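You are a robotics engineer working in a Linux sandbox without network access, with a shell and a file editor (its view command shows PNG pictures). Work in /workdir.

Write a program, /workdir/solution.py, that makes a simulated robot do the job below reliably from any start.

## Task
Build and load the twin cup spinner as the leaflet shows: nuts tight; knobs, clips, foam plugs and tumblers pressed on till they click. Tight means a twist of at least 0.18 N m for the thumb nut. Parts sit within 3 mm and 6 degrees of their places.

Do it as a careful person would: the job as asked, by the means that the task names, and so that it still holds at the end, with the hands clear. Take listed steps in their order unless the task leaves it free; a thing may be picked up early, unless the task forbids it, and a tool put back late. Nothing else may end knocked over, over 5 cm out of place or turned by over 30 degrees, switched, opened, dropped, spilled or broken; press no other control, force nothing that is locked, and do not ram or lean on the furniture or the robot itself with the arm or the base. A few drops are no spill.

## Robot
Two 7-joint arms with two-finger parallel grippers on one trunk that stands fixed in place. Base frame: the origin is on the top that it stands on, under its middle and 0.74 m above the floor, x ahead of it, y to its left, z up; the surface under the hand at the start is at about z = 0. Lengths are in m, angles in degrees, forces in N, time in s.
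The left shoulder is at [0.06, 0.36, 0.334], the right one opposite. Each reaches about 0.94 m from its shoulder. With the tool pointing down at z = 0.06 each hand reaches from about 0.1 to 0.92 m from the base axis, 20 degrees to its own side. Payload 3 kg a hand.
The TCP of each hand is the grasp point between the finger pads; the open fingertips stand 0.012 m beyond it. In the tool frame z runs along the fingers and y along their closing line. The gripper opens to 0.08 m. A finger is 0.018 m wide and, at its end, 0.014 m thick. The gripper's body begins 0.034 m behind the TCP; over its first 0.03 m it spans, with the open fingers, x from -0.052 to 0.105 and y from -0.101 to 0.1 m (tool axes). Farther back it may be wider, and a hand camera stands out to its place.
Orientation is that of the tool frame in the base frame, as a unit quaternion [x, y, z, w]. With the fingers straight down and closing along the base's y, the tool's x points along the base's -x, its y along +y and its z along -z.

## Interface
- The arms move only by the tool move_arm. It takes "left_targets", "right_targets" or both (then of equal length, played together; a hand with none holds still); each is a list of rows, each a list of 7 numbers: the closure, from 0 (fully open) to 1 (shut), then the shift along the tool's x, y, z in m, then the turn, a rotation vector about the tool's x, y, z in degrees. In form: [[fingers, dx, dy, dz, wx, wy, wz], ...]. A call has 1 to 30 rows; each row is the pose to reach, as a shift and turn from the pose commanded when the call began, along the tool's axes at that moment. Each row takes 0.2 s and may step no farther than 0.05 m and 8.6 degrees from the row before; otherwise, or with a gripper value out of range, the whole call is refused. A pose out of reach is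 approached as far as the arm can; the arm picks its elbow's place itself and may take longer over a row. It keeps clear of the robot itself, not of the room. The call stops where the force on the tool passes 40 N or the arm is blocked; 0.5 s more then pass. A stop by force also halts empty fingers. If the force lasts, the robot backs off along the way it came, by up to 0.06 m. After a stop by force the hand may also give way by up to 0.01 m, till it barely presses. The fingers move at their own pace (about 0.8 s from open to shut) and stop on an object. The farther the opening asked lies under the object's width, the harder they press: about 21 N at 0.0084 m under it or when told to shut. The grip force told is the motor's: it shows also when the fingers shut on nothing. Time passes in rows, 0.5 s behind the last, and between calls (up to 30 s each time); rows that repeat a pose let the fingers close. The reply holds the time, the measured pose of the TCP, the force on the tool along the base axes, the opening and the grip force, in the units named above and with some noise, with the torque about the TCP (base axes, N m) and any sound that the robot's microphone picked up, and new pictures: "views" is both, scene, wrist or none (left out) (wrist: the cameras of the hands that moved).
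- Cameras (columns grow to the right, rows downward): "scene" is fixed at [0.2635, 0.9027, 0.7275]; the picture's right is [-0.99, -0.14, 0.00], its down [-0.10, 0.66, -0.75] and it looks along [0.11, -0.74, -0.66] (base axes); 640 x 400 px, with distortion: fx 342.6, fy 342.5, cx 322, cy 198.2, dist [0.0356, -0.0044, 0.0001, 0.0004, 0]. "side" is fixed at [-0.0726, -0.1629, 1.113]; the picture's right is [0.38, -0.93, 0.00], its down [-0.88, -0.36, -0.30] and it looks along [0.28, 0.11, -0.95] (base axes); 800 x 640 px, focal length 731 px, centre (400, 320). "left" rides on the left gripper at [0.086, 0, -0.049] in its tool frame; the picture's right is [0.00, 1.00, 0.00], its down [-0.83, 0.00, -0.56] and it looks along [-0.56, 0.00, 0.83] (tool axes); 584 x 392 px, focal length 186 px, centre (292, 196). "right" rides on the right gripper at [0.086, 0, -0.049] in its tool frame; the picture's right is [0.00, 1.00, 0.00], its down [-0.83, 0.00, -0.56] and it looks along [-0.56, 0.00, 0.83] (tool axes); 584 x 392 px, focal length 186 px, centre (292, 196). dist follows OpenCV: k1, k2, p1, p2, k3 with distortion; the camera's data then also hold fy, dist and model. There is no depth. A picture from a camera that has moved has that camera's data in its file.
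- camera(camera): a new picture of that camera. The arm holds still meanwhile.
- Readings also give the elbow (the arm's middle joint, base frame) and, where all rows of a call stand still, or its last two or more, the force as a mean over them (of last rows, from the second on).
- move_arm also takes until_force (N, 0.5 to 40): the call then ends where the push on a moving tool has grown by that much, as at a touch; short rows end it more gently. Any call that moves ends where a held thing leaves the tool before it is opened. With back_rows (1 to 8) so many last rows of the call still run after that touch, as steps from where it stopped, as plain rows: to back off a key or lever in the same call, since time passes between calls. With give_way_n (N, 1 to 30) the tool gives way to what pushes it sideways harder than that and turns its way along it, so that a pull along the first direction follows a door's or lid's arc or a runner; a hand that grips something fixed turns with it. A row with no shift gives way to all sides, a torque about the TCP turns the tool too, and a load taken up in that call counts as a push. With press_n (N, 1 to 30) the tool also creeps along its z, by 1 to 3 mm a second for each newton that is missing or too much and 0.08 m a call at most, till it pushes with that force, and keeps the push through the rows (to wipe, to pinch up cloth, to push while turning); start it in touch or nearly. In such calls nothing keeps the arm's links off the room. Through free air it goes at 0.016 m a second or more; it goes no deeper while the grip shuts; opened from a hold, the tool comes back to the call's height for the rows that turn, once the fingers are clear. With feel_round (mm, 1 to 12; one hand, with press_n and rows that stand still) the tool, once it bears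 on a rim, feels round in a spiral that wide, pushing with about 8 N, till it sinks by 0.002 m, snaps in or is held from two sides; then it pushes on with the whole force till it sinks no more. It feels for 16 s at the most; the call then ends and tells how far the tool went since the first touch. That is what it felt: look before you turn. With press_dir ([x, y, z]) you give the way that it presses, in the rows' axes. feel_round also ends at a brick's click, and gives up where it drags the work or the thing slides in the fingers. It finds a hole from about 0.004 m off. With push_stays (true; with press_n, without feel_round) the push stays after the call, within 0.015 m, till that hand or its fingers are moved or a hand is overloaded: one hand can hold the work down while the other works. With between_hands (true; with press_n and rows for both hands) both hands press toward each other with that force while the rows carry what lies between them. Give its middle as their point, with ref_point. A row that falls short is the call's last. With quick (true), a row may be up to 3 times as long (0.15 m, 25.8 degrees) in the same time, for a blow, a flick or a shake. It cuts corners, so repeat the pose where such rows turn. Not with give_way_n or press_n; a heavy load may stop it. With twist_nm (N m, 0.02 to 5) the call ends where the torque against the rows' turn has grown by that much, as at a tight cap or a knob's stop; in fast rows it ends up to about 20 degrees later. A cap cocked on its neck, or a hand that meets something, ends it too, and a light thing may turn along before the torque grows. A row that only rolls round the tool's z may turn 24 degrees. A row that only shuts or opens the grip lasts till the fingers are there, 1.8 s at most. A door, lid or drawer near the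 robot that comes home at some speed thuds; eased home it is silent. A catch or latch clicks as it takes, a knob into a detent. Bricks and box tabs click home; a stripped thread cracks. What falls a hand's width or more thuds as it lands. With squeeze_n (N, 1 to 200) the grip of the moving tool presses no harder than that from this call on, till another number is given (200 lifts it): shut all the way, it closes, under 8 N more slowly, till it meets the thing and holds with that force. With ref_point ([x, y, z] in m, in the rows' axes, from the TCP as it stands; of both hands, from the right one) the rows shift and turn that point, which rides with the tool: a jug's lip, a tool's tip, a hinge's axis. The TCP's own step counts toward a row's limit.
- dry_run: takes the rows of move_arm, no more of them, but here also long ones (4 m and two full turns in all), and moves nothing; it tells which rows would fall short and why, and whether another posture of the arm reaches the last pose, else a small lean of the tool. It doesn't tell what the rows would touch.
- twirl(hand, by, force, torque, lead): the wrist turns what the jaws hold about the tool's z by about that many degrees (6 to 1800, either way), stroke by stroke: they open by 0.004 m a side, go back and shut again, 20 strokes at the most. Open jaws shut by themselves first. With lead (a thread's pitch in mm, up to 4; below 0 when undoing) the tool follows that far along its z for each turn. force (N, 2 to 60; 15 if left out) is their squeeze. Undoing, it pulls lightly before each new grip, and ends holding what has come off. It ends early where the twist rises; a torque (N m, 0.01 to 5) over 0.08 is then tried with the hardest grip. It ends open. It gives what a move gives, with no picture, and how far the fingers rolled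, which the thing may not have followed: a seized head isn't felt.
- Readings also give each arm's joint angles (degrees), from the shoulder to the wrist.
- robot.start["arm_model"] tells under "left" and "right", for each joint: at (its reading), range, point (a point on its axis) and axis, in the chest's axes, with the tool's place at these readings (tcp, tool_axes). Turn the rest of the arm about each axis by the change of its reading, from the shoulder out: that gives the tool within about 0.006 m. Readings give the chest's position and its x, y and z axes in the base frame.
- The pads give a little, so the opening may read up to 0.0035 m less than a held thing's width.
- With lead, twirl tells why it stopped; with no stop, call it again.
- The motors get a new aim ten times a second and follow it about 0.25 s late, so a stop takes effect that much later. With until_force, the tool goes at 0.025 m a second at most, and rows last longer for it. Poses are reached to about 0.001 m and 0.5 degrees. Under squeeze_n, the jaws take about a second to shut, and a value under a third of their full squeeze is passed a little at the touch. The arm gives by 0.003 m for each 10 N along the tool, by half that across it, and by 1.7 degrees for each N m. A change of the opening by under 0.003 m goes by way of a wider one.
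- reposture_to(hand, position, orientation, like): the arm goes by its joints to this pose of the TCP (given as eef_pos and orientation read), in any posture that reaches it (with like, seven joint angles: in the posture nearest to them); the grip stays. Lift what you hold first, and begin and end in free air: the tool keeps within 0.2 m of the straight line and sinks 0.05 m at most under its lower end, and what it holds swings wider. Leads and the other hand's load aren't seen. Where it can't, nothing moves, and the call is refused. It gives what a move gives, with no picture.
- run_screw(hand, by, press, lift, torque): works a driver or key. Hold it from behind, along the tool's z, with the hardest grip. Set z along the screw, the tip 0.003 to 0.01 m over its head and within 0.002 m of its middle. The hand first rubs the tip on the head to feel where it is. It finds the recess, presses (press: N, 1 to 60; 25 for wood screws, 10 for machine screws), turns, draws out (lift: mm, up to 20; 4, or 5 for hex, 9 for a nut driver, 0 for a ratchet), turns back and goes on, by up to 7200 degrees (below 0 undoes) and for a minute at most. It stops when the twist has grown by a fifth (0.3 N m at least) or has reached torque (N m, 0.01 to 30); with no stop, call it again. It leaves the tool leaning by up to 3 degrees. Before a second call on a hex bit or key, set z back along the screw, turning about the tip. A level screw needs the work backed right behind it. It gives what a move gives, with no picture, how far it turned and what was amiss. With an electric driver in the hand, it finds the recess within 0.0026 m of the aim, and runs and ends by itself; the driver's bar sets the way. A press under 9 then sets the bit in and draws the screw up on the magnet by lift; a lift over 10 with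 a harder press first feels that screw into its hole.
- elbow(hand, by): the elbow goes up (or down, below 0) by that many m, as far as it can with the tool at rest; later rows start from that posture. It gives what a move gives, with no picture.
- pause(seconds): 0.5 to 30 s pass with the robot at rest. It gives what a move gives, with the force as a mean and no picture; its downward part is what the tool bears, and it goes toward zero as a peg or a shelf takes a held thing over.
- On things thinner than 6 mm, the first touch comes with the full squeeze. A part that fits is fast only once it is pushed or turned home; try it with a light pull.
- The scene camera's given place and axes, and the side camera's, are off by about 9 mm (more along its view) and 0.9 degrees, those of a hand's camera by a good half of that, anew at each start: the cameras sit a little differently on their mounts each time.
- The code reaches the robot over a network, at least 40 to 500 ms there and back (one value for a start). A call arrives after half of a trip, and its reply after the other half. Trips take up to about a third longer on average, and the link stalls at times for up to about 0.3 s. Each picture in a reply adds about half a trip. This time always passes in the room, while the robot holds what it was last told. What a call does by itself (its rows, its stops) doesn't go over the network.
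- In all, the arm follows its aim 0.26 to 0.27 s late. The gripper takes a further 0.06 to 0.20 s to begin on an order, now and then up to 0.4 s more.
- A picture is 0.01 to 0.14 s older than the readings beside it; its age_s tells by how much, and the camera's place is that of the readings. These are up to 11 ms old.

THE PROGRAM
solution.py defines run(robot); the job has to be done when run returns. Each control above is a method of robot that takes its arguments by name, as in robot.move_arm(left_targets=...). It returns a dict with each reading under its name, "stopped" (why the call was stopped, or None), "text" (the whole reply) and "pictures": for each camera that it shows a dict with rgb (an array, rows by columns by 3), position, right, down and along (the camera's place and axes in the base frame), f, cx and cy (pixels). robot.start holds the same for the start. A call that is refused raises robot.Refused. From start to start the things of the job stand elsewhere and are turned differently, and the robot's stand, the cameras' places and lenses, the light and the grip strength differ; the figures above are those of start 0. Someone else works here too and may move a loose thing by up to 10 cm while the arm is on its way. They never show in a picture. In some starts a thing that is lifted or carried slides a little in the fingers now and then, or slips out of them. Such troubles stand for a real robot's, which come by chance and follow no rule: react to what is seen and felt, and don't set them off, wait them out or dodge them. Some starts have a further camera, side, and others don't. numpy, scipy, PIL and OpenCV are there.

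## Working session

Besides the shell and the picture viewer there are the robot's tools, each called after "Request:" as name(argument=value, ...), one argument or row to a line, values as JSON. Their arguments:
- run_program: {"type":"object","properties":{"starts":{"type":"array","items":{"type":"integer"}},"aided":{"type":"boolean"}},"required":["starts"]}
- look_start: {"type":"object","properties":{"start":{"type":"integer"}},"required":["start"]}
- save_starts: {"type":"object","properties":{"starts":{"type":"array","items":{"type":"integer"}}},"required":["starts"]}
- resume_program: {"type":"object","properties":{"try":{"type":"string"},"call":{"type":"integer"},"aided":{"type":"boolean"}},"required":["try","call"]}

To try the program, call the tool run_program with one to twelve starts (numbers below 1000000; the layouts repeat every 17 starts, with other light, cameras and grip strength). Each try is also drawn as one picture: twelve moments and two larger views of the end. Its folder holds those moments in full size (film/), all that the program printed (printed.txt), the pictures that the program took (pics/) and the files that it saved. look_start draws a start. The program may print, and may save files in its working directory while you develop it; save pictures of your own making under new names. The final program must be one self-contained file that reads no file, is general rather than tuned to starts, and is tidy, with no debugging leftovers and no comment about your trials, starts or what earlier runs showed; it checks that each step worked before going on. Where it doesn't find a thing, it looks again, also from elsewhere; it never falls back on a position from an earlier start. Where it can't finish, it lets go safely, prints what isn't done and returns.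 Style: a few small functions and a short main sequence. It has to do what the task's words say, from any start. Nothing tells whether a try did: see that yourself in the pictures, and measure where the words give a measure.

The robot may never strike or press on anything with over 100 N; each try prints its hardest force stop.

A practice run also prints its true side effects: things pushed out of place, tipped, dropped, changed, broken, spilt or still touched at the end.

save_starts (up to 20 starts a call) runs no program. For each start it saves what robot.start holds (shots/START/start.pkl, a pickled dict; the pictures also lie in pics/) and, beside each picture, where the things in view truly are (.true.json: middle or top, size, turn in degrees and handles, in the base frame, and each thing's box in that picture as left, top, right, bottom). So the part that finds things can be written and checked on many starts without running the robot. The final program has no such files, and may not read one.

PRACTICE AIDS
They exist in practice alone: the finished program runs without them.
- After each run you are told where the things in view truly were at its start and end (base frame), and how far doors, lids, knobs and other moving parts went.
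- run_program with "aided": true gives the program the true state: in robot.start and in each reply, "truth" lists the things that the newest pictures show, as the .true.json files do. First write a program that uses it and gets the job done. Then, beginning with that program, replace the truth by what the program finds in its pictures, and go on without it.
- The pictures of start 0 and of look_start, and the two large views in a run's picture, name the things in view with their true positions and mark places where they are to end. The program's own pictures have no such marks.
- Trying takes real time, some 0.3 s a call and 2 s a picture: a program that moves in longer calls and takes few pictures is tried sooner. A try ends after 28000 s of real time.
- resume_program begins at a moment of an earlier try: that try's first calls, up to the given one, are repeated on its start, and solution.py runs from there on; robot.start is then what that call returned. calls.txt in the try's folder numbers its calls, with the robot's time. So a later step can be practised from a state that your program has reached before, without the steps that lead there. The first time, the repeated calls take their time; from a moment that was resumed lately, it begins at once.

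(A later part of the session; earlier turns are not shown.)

View /workdir/v/a.png

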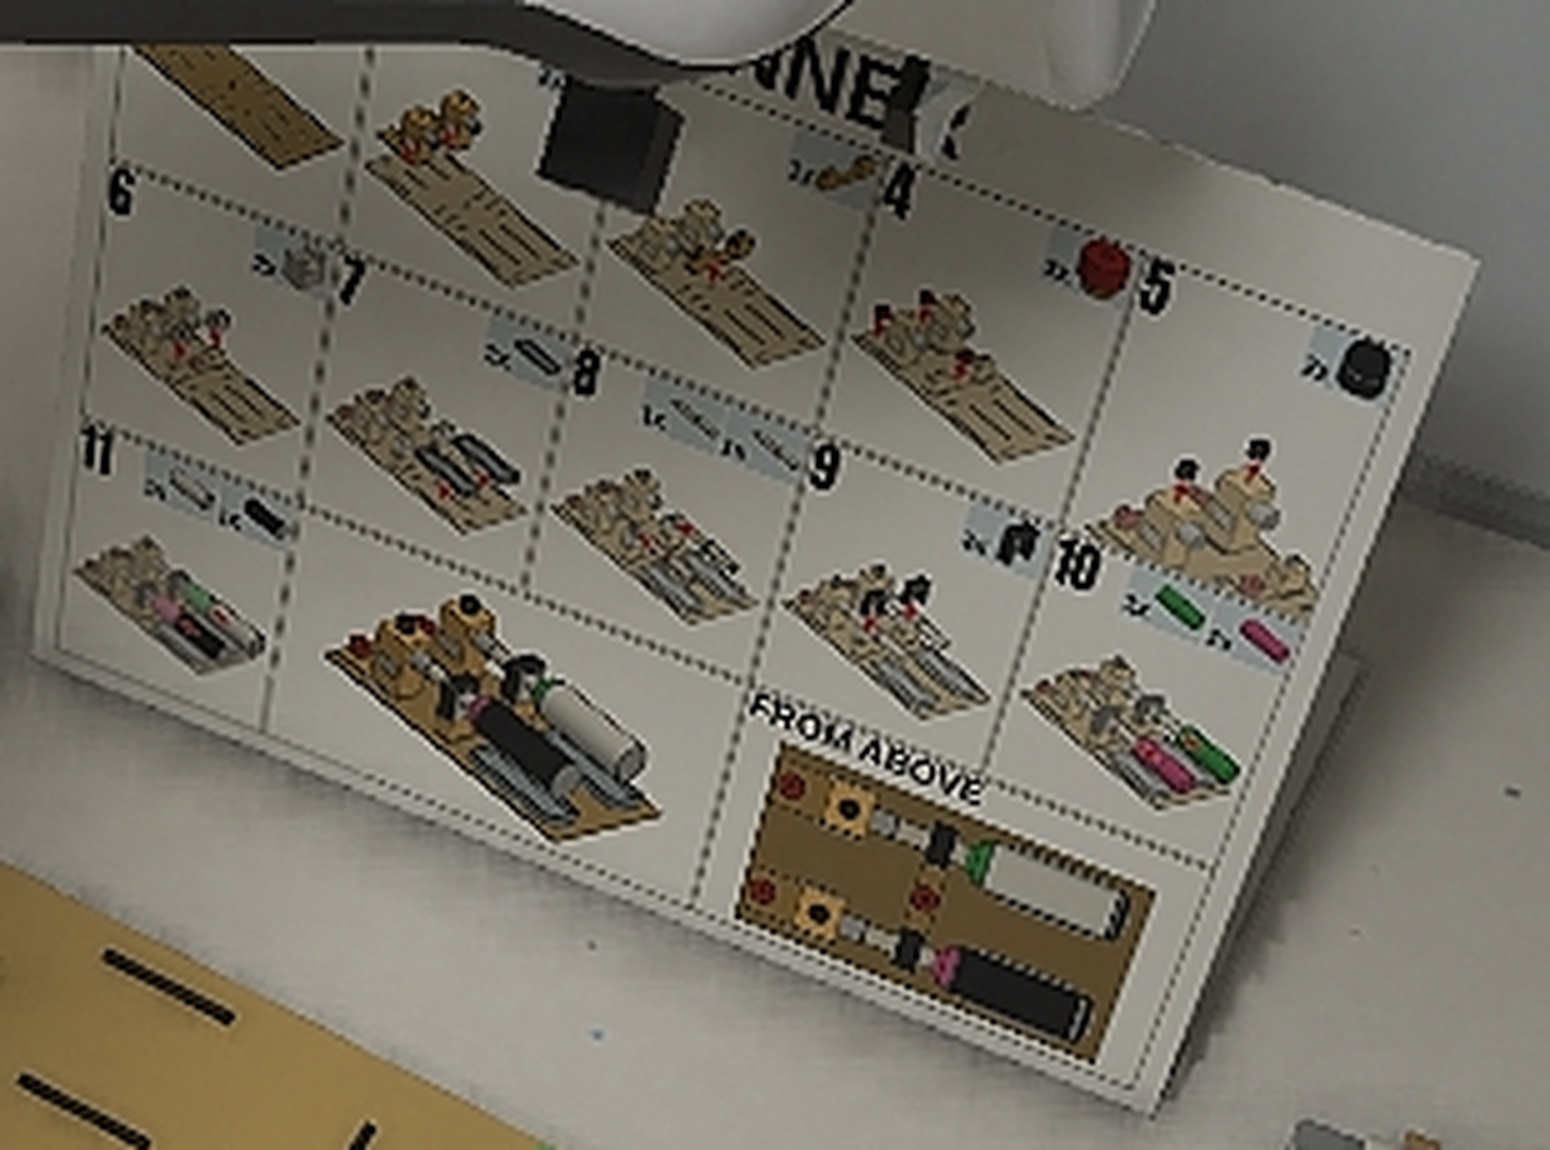

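View /workdir/v/b.png

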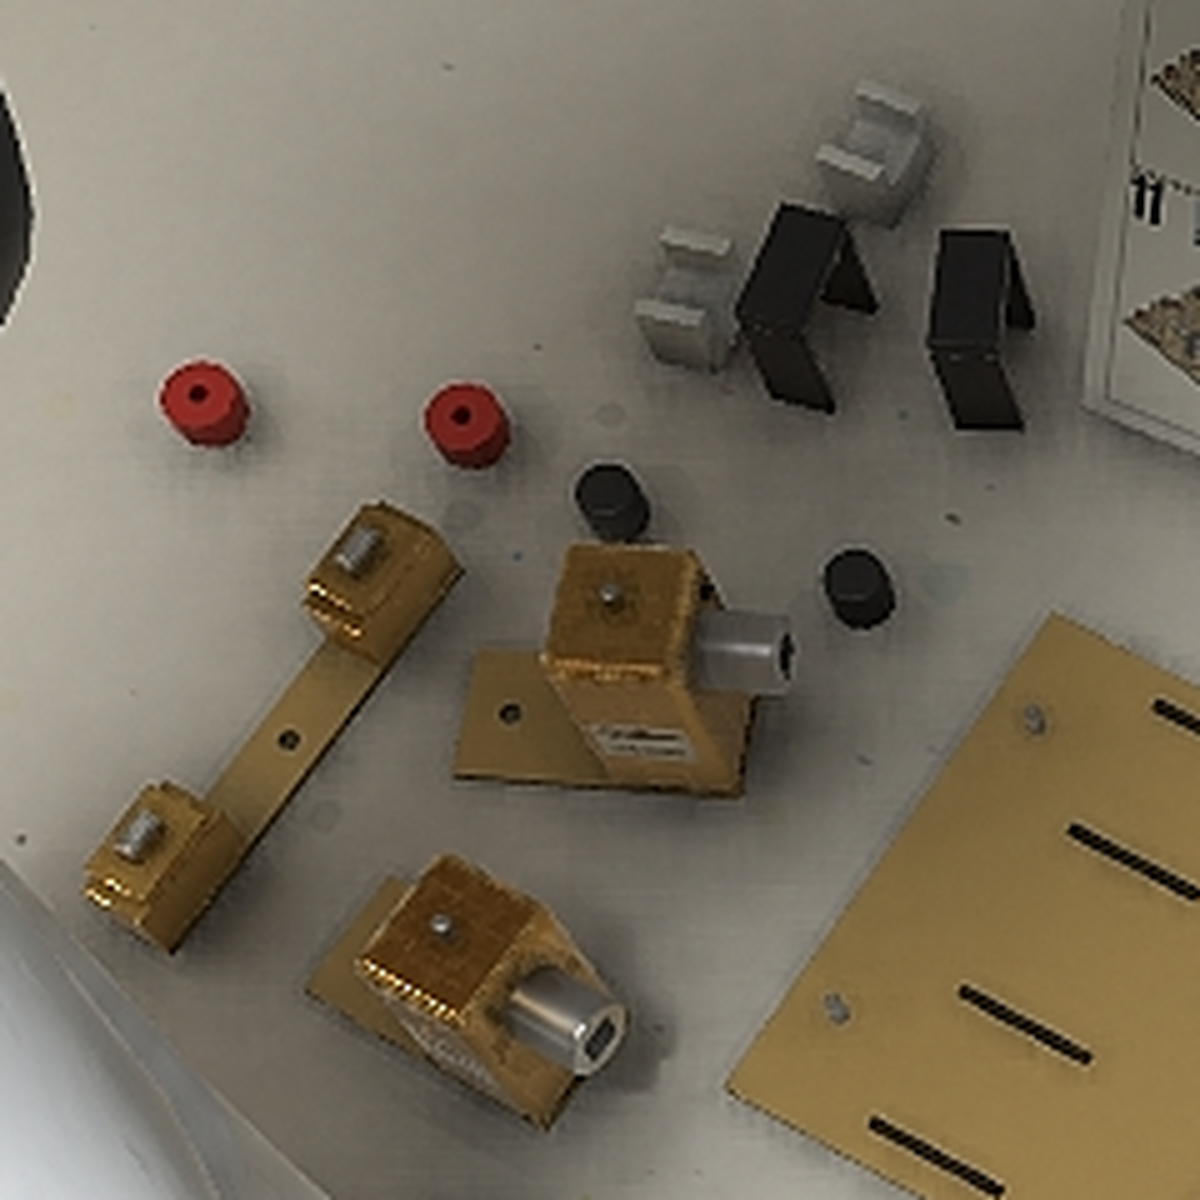

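View /workdir/v/c.png

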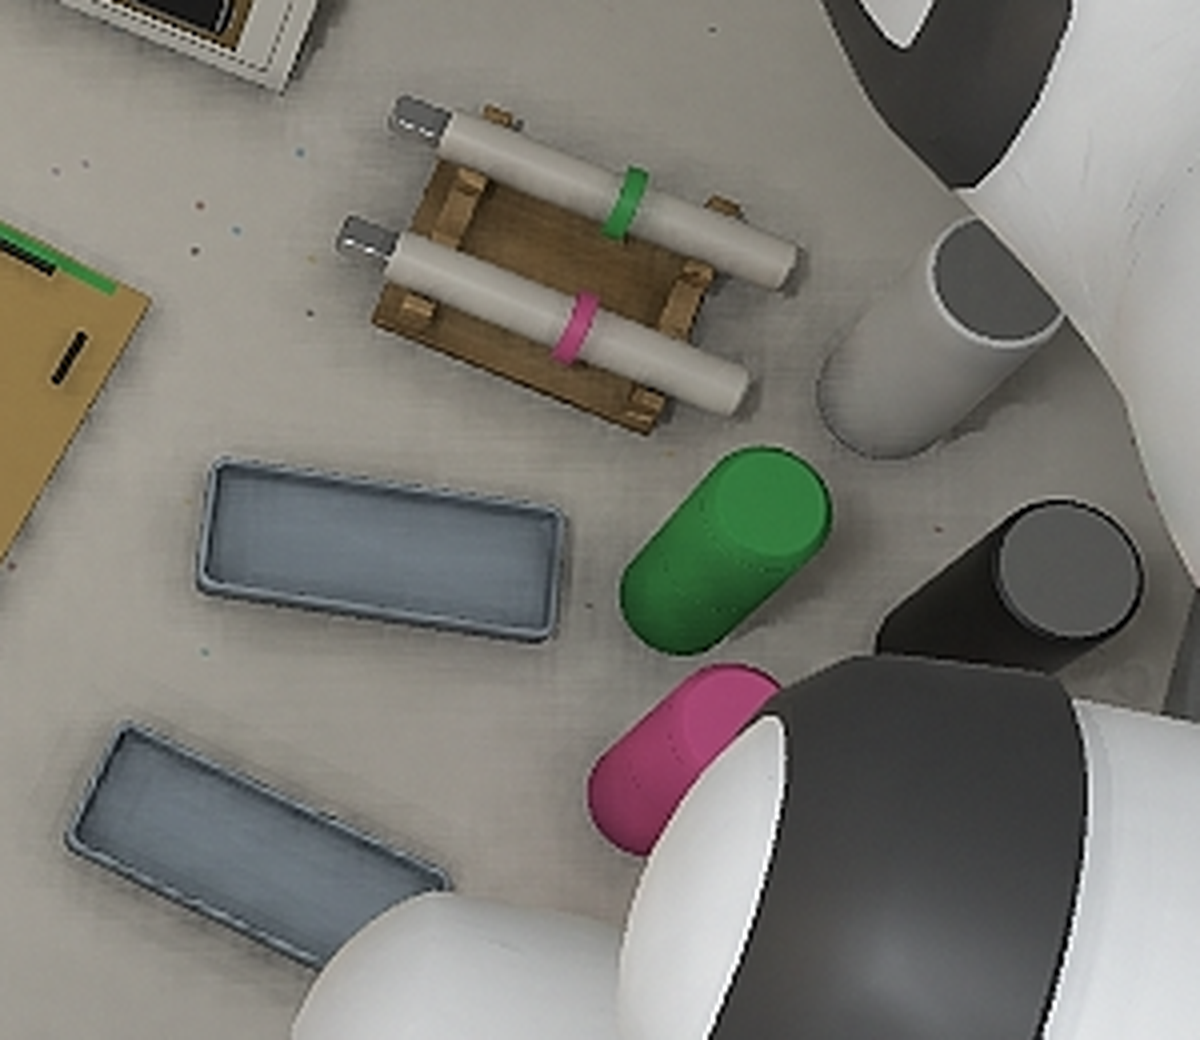

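View /workdir/v/d.png

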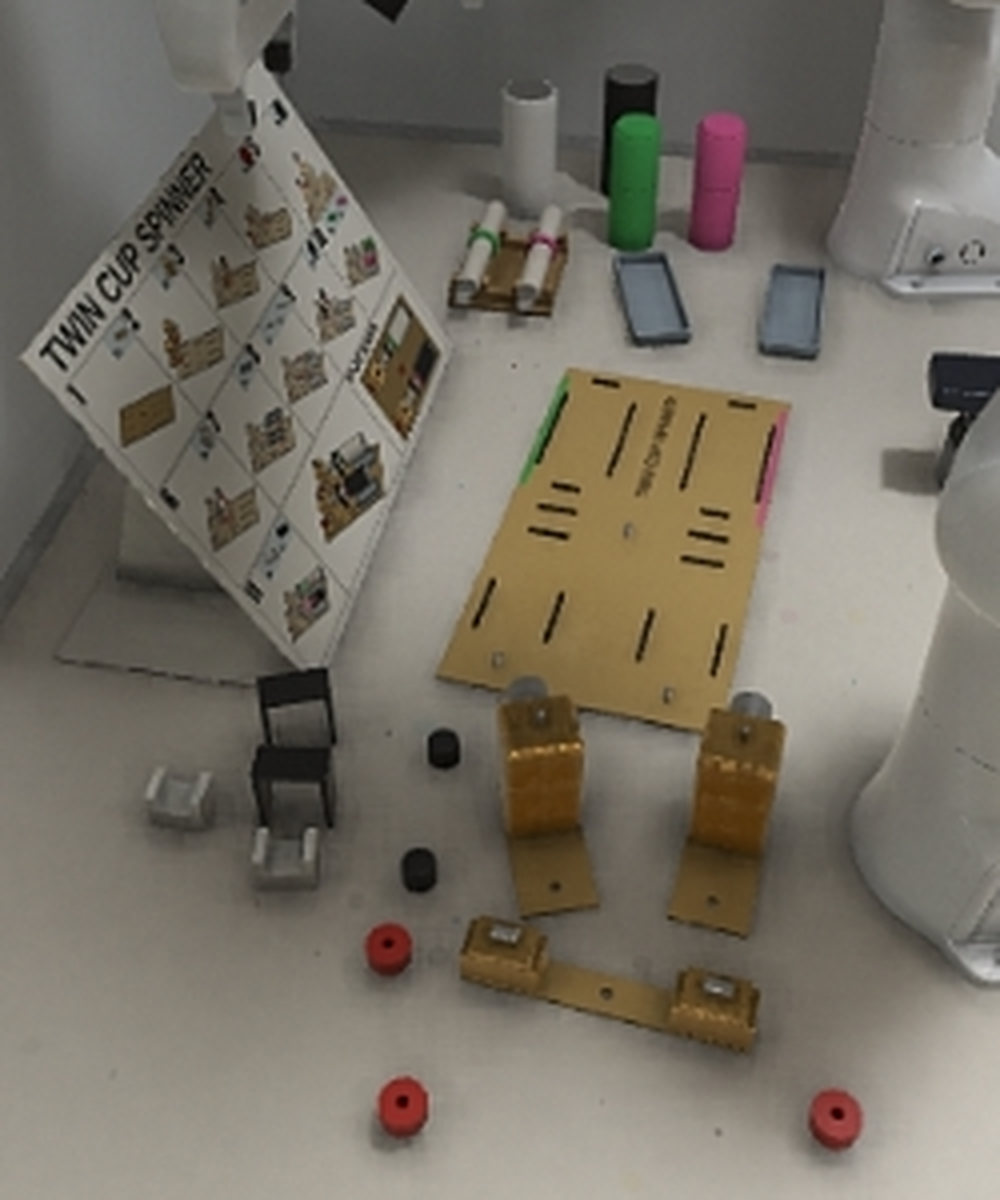

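```bash
cd /workdir && python3 - <<'E'
from PIL import Image
import json
for cam,(w,h) in (('side',(800,640)),('scene',(640,400))):
  for k in range(3):
    M=Image.new('RGB',(w*3,h*2))
    for i in range(6):
        s=k*6+i
        if s>16: continue
        M.paste(Image.open(f'shots/{s}/pics/000_{cam}.png'),((i%3)*w,(i//3)*h))
    M.save(f'v/{cam}{k}.png')
import pickle
for s in range(17):
    d=pickle.load(open(f'shots/{s}/start.pkl','rb'))
    T={}
    import glob
    for f in glob.glob(f'/workdir/shots/{s}/pics/*.true.json'):
        for t in json.load(open(f))['things']:
            T[(t['name'],tuple(t['centre']))]=t
    p=[T[k] for k in T if 'plate' in k[0]][0]
    print(s,p['centre'],p['yaw'],'L',d['left_eef_pos'],d['left_orientation'],'R',d['right_eef_pos'],'scene',d['pictures']['scene']['position'],d['pictures']['scene']['f'],'side',d['pictures']['side']['position'],d['pictures']['side']['f'],d['pictures']['left']['f'],d['pictures']['right']['f'], d['chest position'], len(T))
E
```

```text
0 [0.29, 0.096, 0.01] -97.0 L [0.5559, 0.065, 0.3353] [0.0, 1.0, 0.0, 0.0] R [0.4775, -0.3411, 0.262] scene [0.2635 0.9027 0.7275] 342.6 side [-0.0726 -0.1629  1.113 ] 730.7 185.6 185.6 [-0.0002, 0.0003, 0.334] 16
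1 [0.288, 0.081, 0.01] -76.0 L [0.573, 0.1698, 0.2767] [0.0, 1.0, 0.0, 0.0] R [0.5231, -0.4049, 0.3133] scene [0.3233 0.9107 0.7529] 335.1 side [-0.0035 -0.1144  1.1581] 696.7 185.6 185.6 [-0.0001, -0.0001, 0.334] 16
2 [0.354, -0.407, 0.01] -90.0 L [0.6475, -0.0019, 0.3111] [0.0, 1.0, 0.0, 0.0] R [0.0692, -0.7797, 0.3445] scene [-0.1087 -0.0458  0.8815] 288.3 side [0.3103 0.1721 1.0149] 513.7 185.6 185.6 [0.0002, -0.0, 0.3336] 16
3 [0.371, -0.203, 0.01] -98.0 L [0.5079, -0.1022, 0.3252] [-0.001, 1.0, 0.0, 0.0] R [0.406, -0.5218, 0.3202] scene [0.5537 0.5409 0.7641] 441.5 side [ 0.0422 -0.3107  1.1667] 657.0 185.6 185.6 [0.0001, 0.0002, 0.3339] 16
4 [0.349, -0.423, 0.01] -98.0 L [0.5354, -0.0879, 0.3379] [0.0, 1.0, 0.0, 0.0] R [0.0688, -0.7798, 0.345] scene [-0.1083 -0.051   0.8851] 246.7 side [0.5471 0.0944 1.0095] 491.0 185.6 185.6 [-0.0, -0.0, 0.3339] 16
5 [0.348, -0.414, 0.01] -76.0 L [0.5121, -0.0479, 0.3354] [0.0, 1.0, 0.0, 0.0] R [0.1928, -0.7585, 0.3106] scene [-0.0088  0.2356  0.9453] 415.6 side [ 0.5509 -0.5113  1.1838] 652.6 185.6 185.6 [-0.0, 0.0002, 0.3341] 16
6 [0.25, -0.381, 0.01] -98.0 L [0.5495, -0.107, 0.2977] [0.0, 1.0, 0.0, 0.0] R [0.0688, -0.7799, 0.345] scene [0.4496 0.4772 0.6852] 406.5 side [-0.1457 -0.5064  1.5175] 835.4 185.6 185.6 [-0.0, -0.0, 0.3339] 16
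7 [0.341, 0.077, 0.01] -104.0 L [0.6288, 0.1508, 0.344] [0.0, 1.0, 0.0, 0.0] R [0.4544, -0.2602, 0.2355] scene [0.46   1.046  1.1068] 509.7 side [-0.8528  1.705   1.244 ] 879.2 185.6 185.6 [0.0001, 0.0, 0.334] 16
8 [0.365, -0.32, 0.01] -98.0 L [0.5503, -0.1023, 0.3352] [0.0, 1.0, 0.0, 0.0] R [0.3439, -0.4836, 0.3065] scene [0.5021 0.7921 0.8884] 535.5 side [-0.0193 -0.3139  1.1725] 649.8 185.6 185.6 [0.0001, 0.0003, 0.3341] 16
9 [0.358, -0.41, 0.01] -85.0 L [0.605, 0.0002, 0.2697] [0.0, 1.0, 0.0, 0.0] R [0.0689, -0.7799, 0.2981] scene [0.1321 0.2281 0.9626] 352.4 side [-0.2286 -0.4866  1.4689] 879.2 185.6 185.6 [-0.0001, 0.0, 0.3341] 16
10 [0.325, -0.402, 0.01] -95.0 L [0.515, -0.046, 0.3452] [0.0, 1.0, 0.0, 0.0] R [0.0692, -0.7795, 0.3125] scene [-0.1083 -0.0479  0.883 ] 308.1 side [0.3523 0.4585 0.6742] 633.1 185.6 185.6 [0.0002, -0.0, 0.3339] 16
11 [0.364, -0.222, 0.01] -76.0 L [0.6455, -0.0336, 0.3047] [0.0, 1.0, 0.0, 0.0] R [0.4001, -0.5396, 0.2703] scene [-0.1097 -0.3727  1.4721] 535.5 side [ 0.4141 -0.38    1.1746] 608.7 185.6 185.6 [-0.0001, 0.0001, 0.3341] 16
12 [0.364, -0.412, 0.01] -97.0 L [0.549, -0.1091, 0.3294] [0.0, 1.0, 0.0, 0.0] R [0.0691, -0.7799, 0.2597] scene [0.5773 0.4094 1.1708] 444.5 side [-0.4542  0.1986  1.1711] 872.0 185.6 185.6 [0.0001, -0.0001, 0.334] 16
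13 [0.322, -0.404, 0.01] -84.0 L [0.5578, -0.0472, 0.3046] [-0.001, 1.0, 0.0, 0.0] R [0.069, -0.7798, 0.2603] scene [-0.103  -0.0399  0.8823] 308.8 side [0.4639 0.904  1.2987] 879.2 185.6 185.6 [0.0001, 0.0001, 0.334] 16
14 [0.291, -0.273, 0.01] -78.0 L [0.5498, -0.1058, 0.2701] [-0.001, 1.0, 0.0, 0.0] R [0.3777, -0.4872, 0.3444] scene [-0.1914 -0.1258  1.4808] 535.5 side [ 0.0453 -0.6892  1.4805] 697.2 185.6 185.6 [0.0001, 0.0001, 0.334] 16
15 [0.368, -0.403, 0.01] -81.0 L [0.5542, -0.0787, 0.2985] [0.0, 1.0, 0.0, 0.0] R [0.4387, -0.4887, 0.345] scene [-0.0845  0.0885  0.9973] 473.4 side [0.4683 0.5125 1.1486] 704.4 185.6 185.6 [0.0001, 0.0001, 0.334] 16
16 [0.363, -0.219, 0.01] -83.0 L [0.6426, -0.0239, 0.2822] [0.0, 1.0, 0.0, 0.0] R [0.3484, -0.4369, 0.3134] scene [0.5719 0.5703 0.7367] 417.6 side [-0.1291 -0.3672  1.4651] 855.0 185.6 185.6 [-0.0002, 0.0, 0.3339] 16
```

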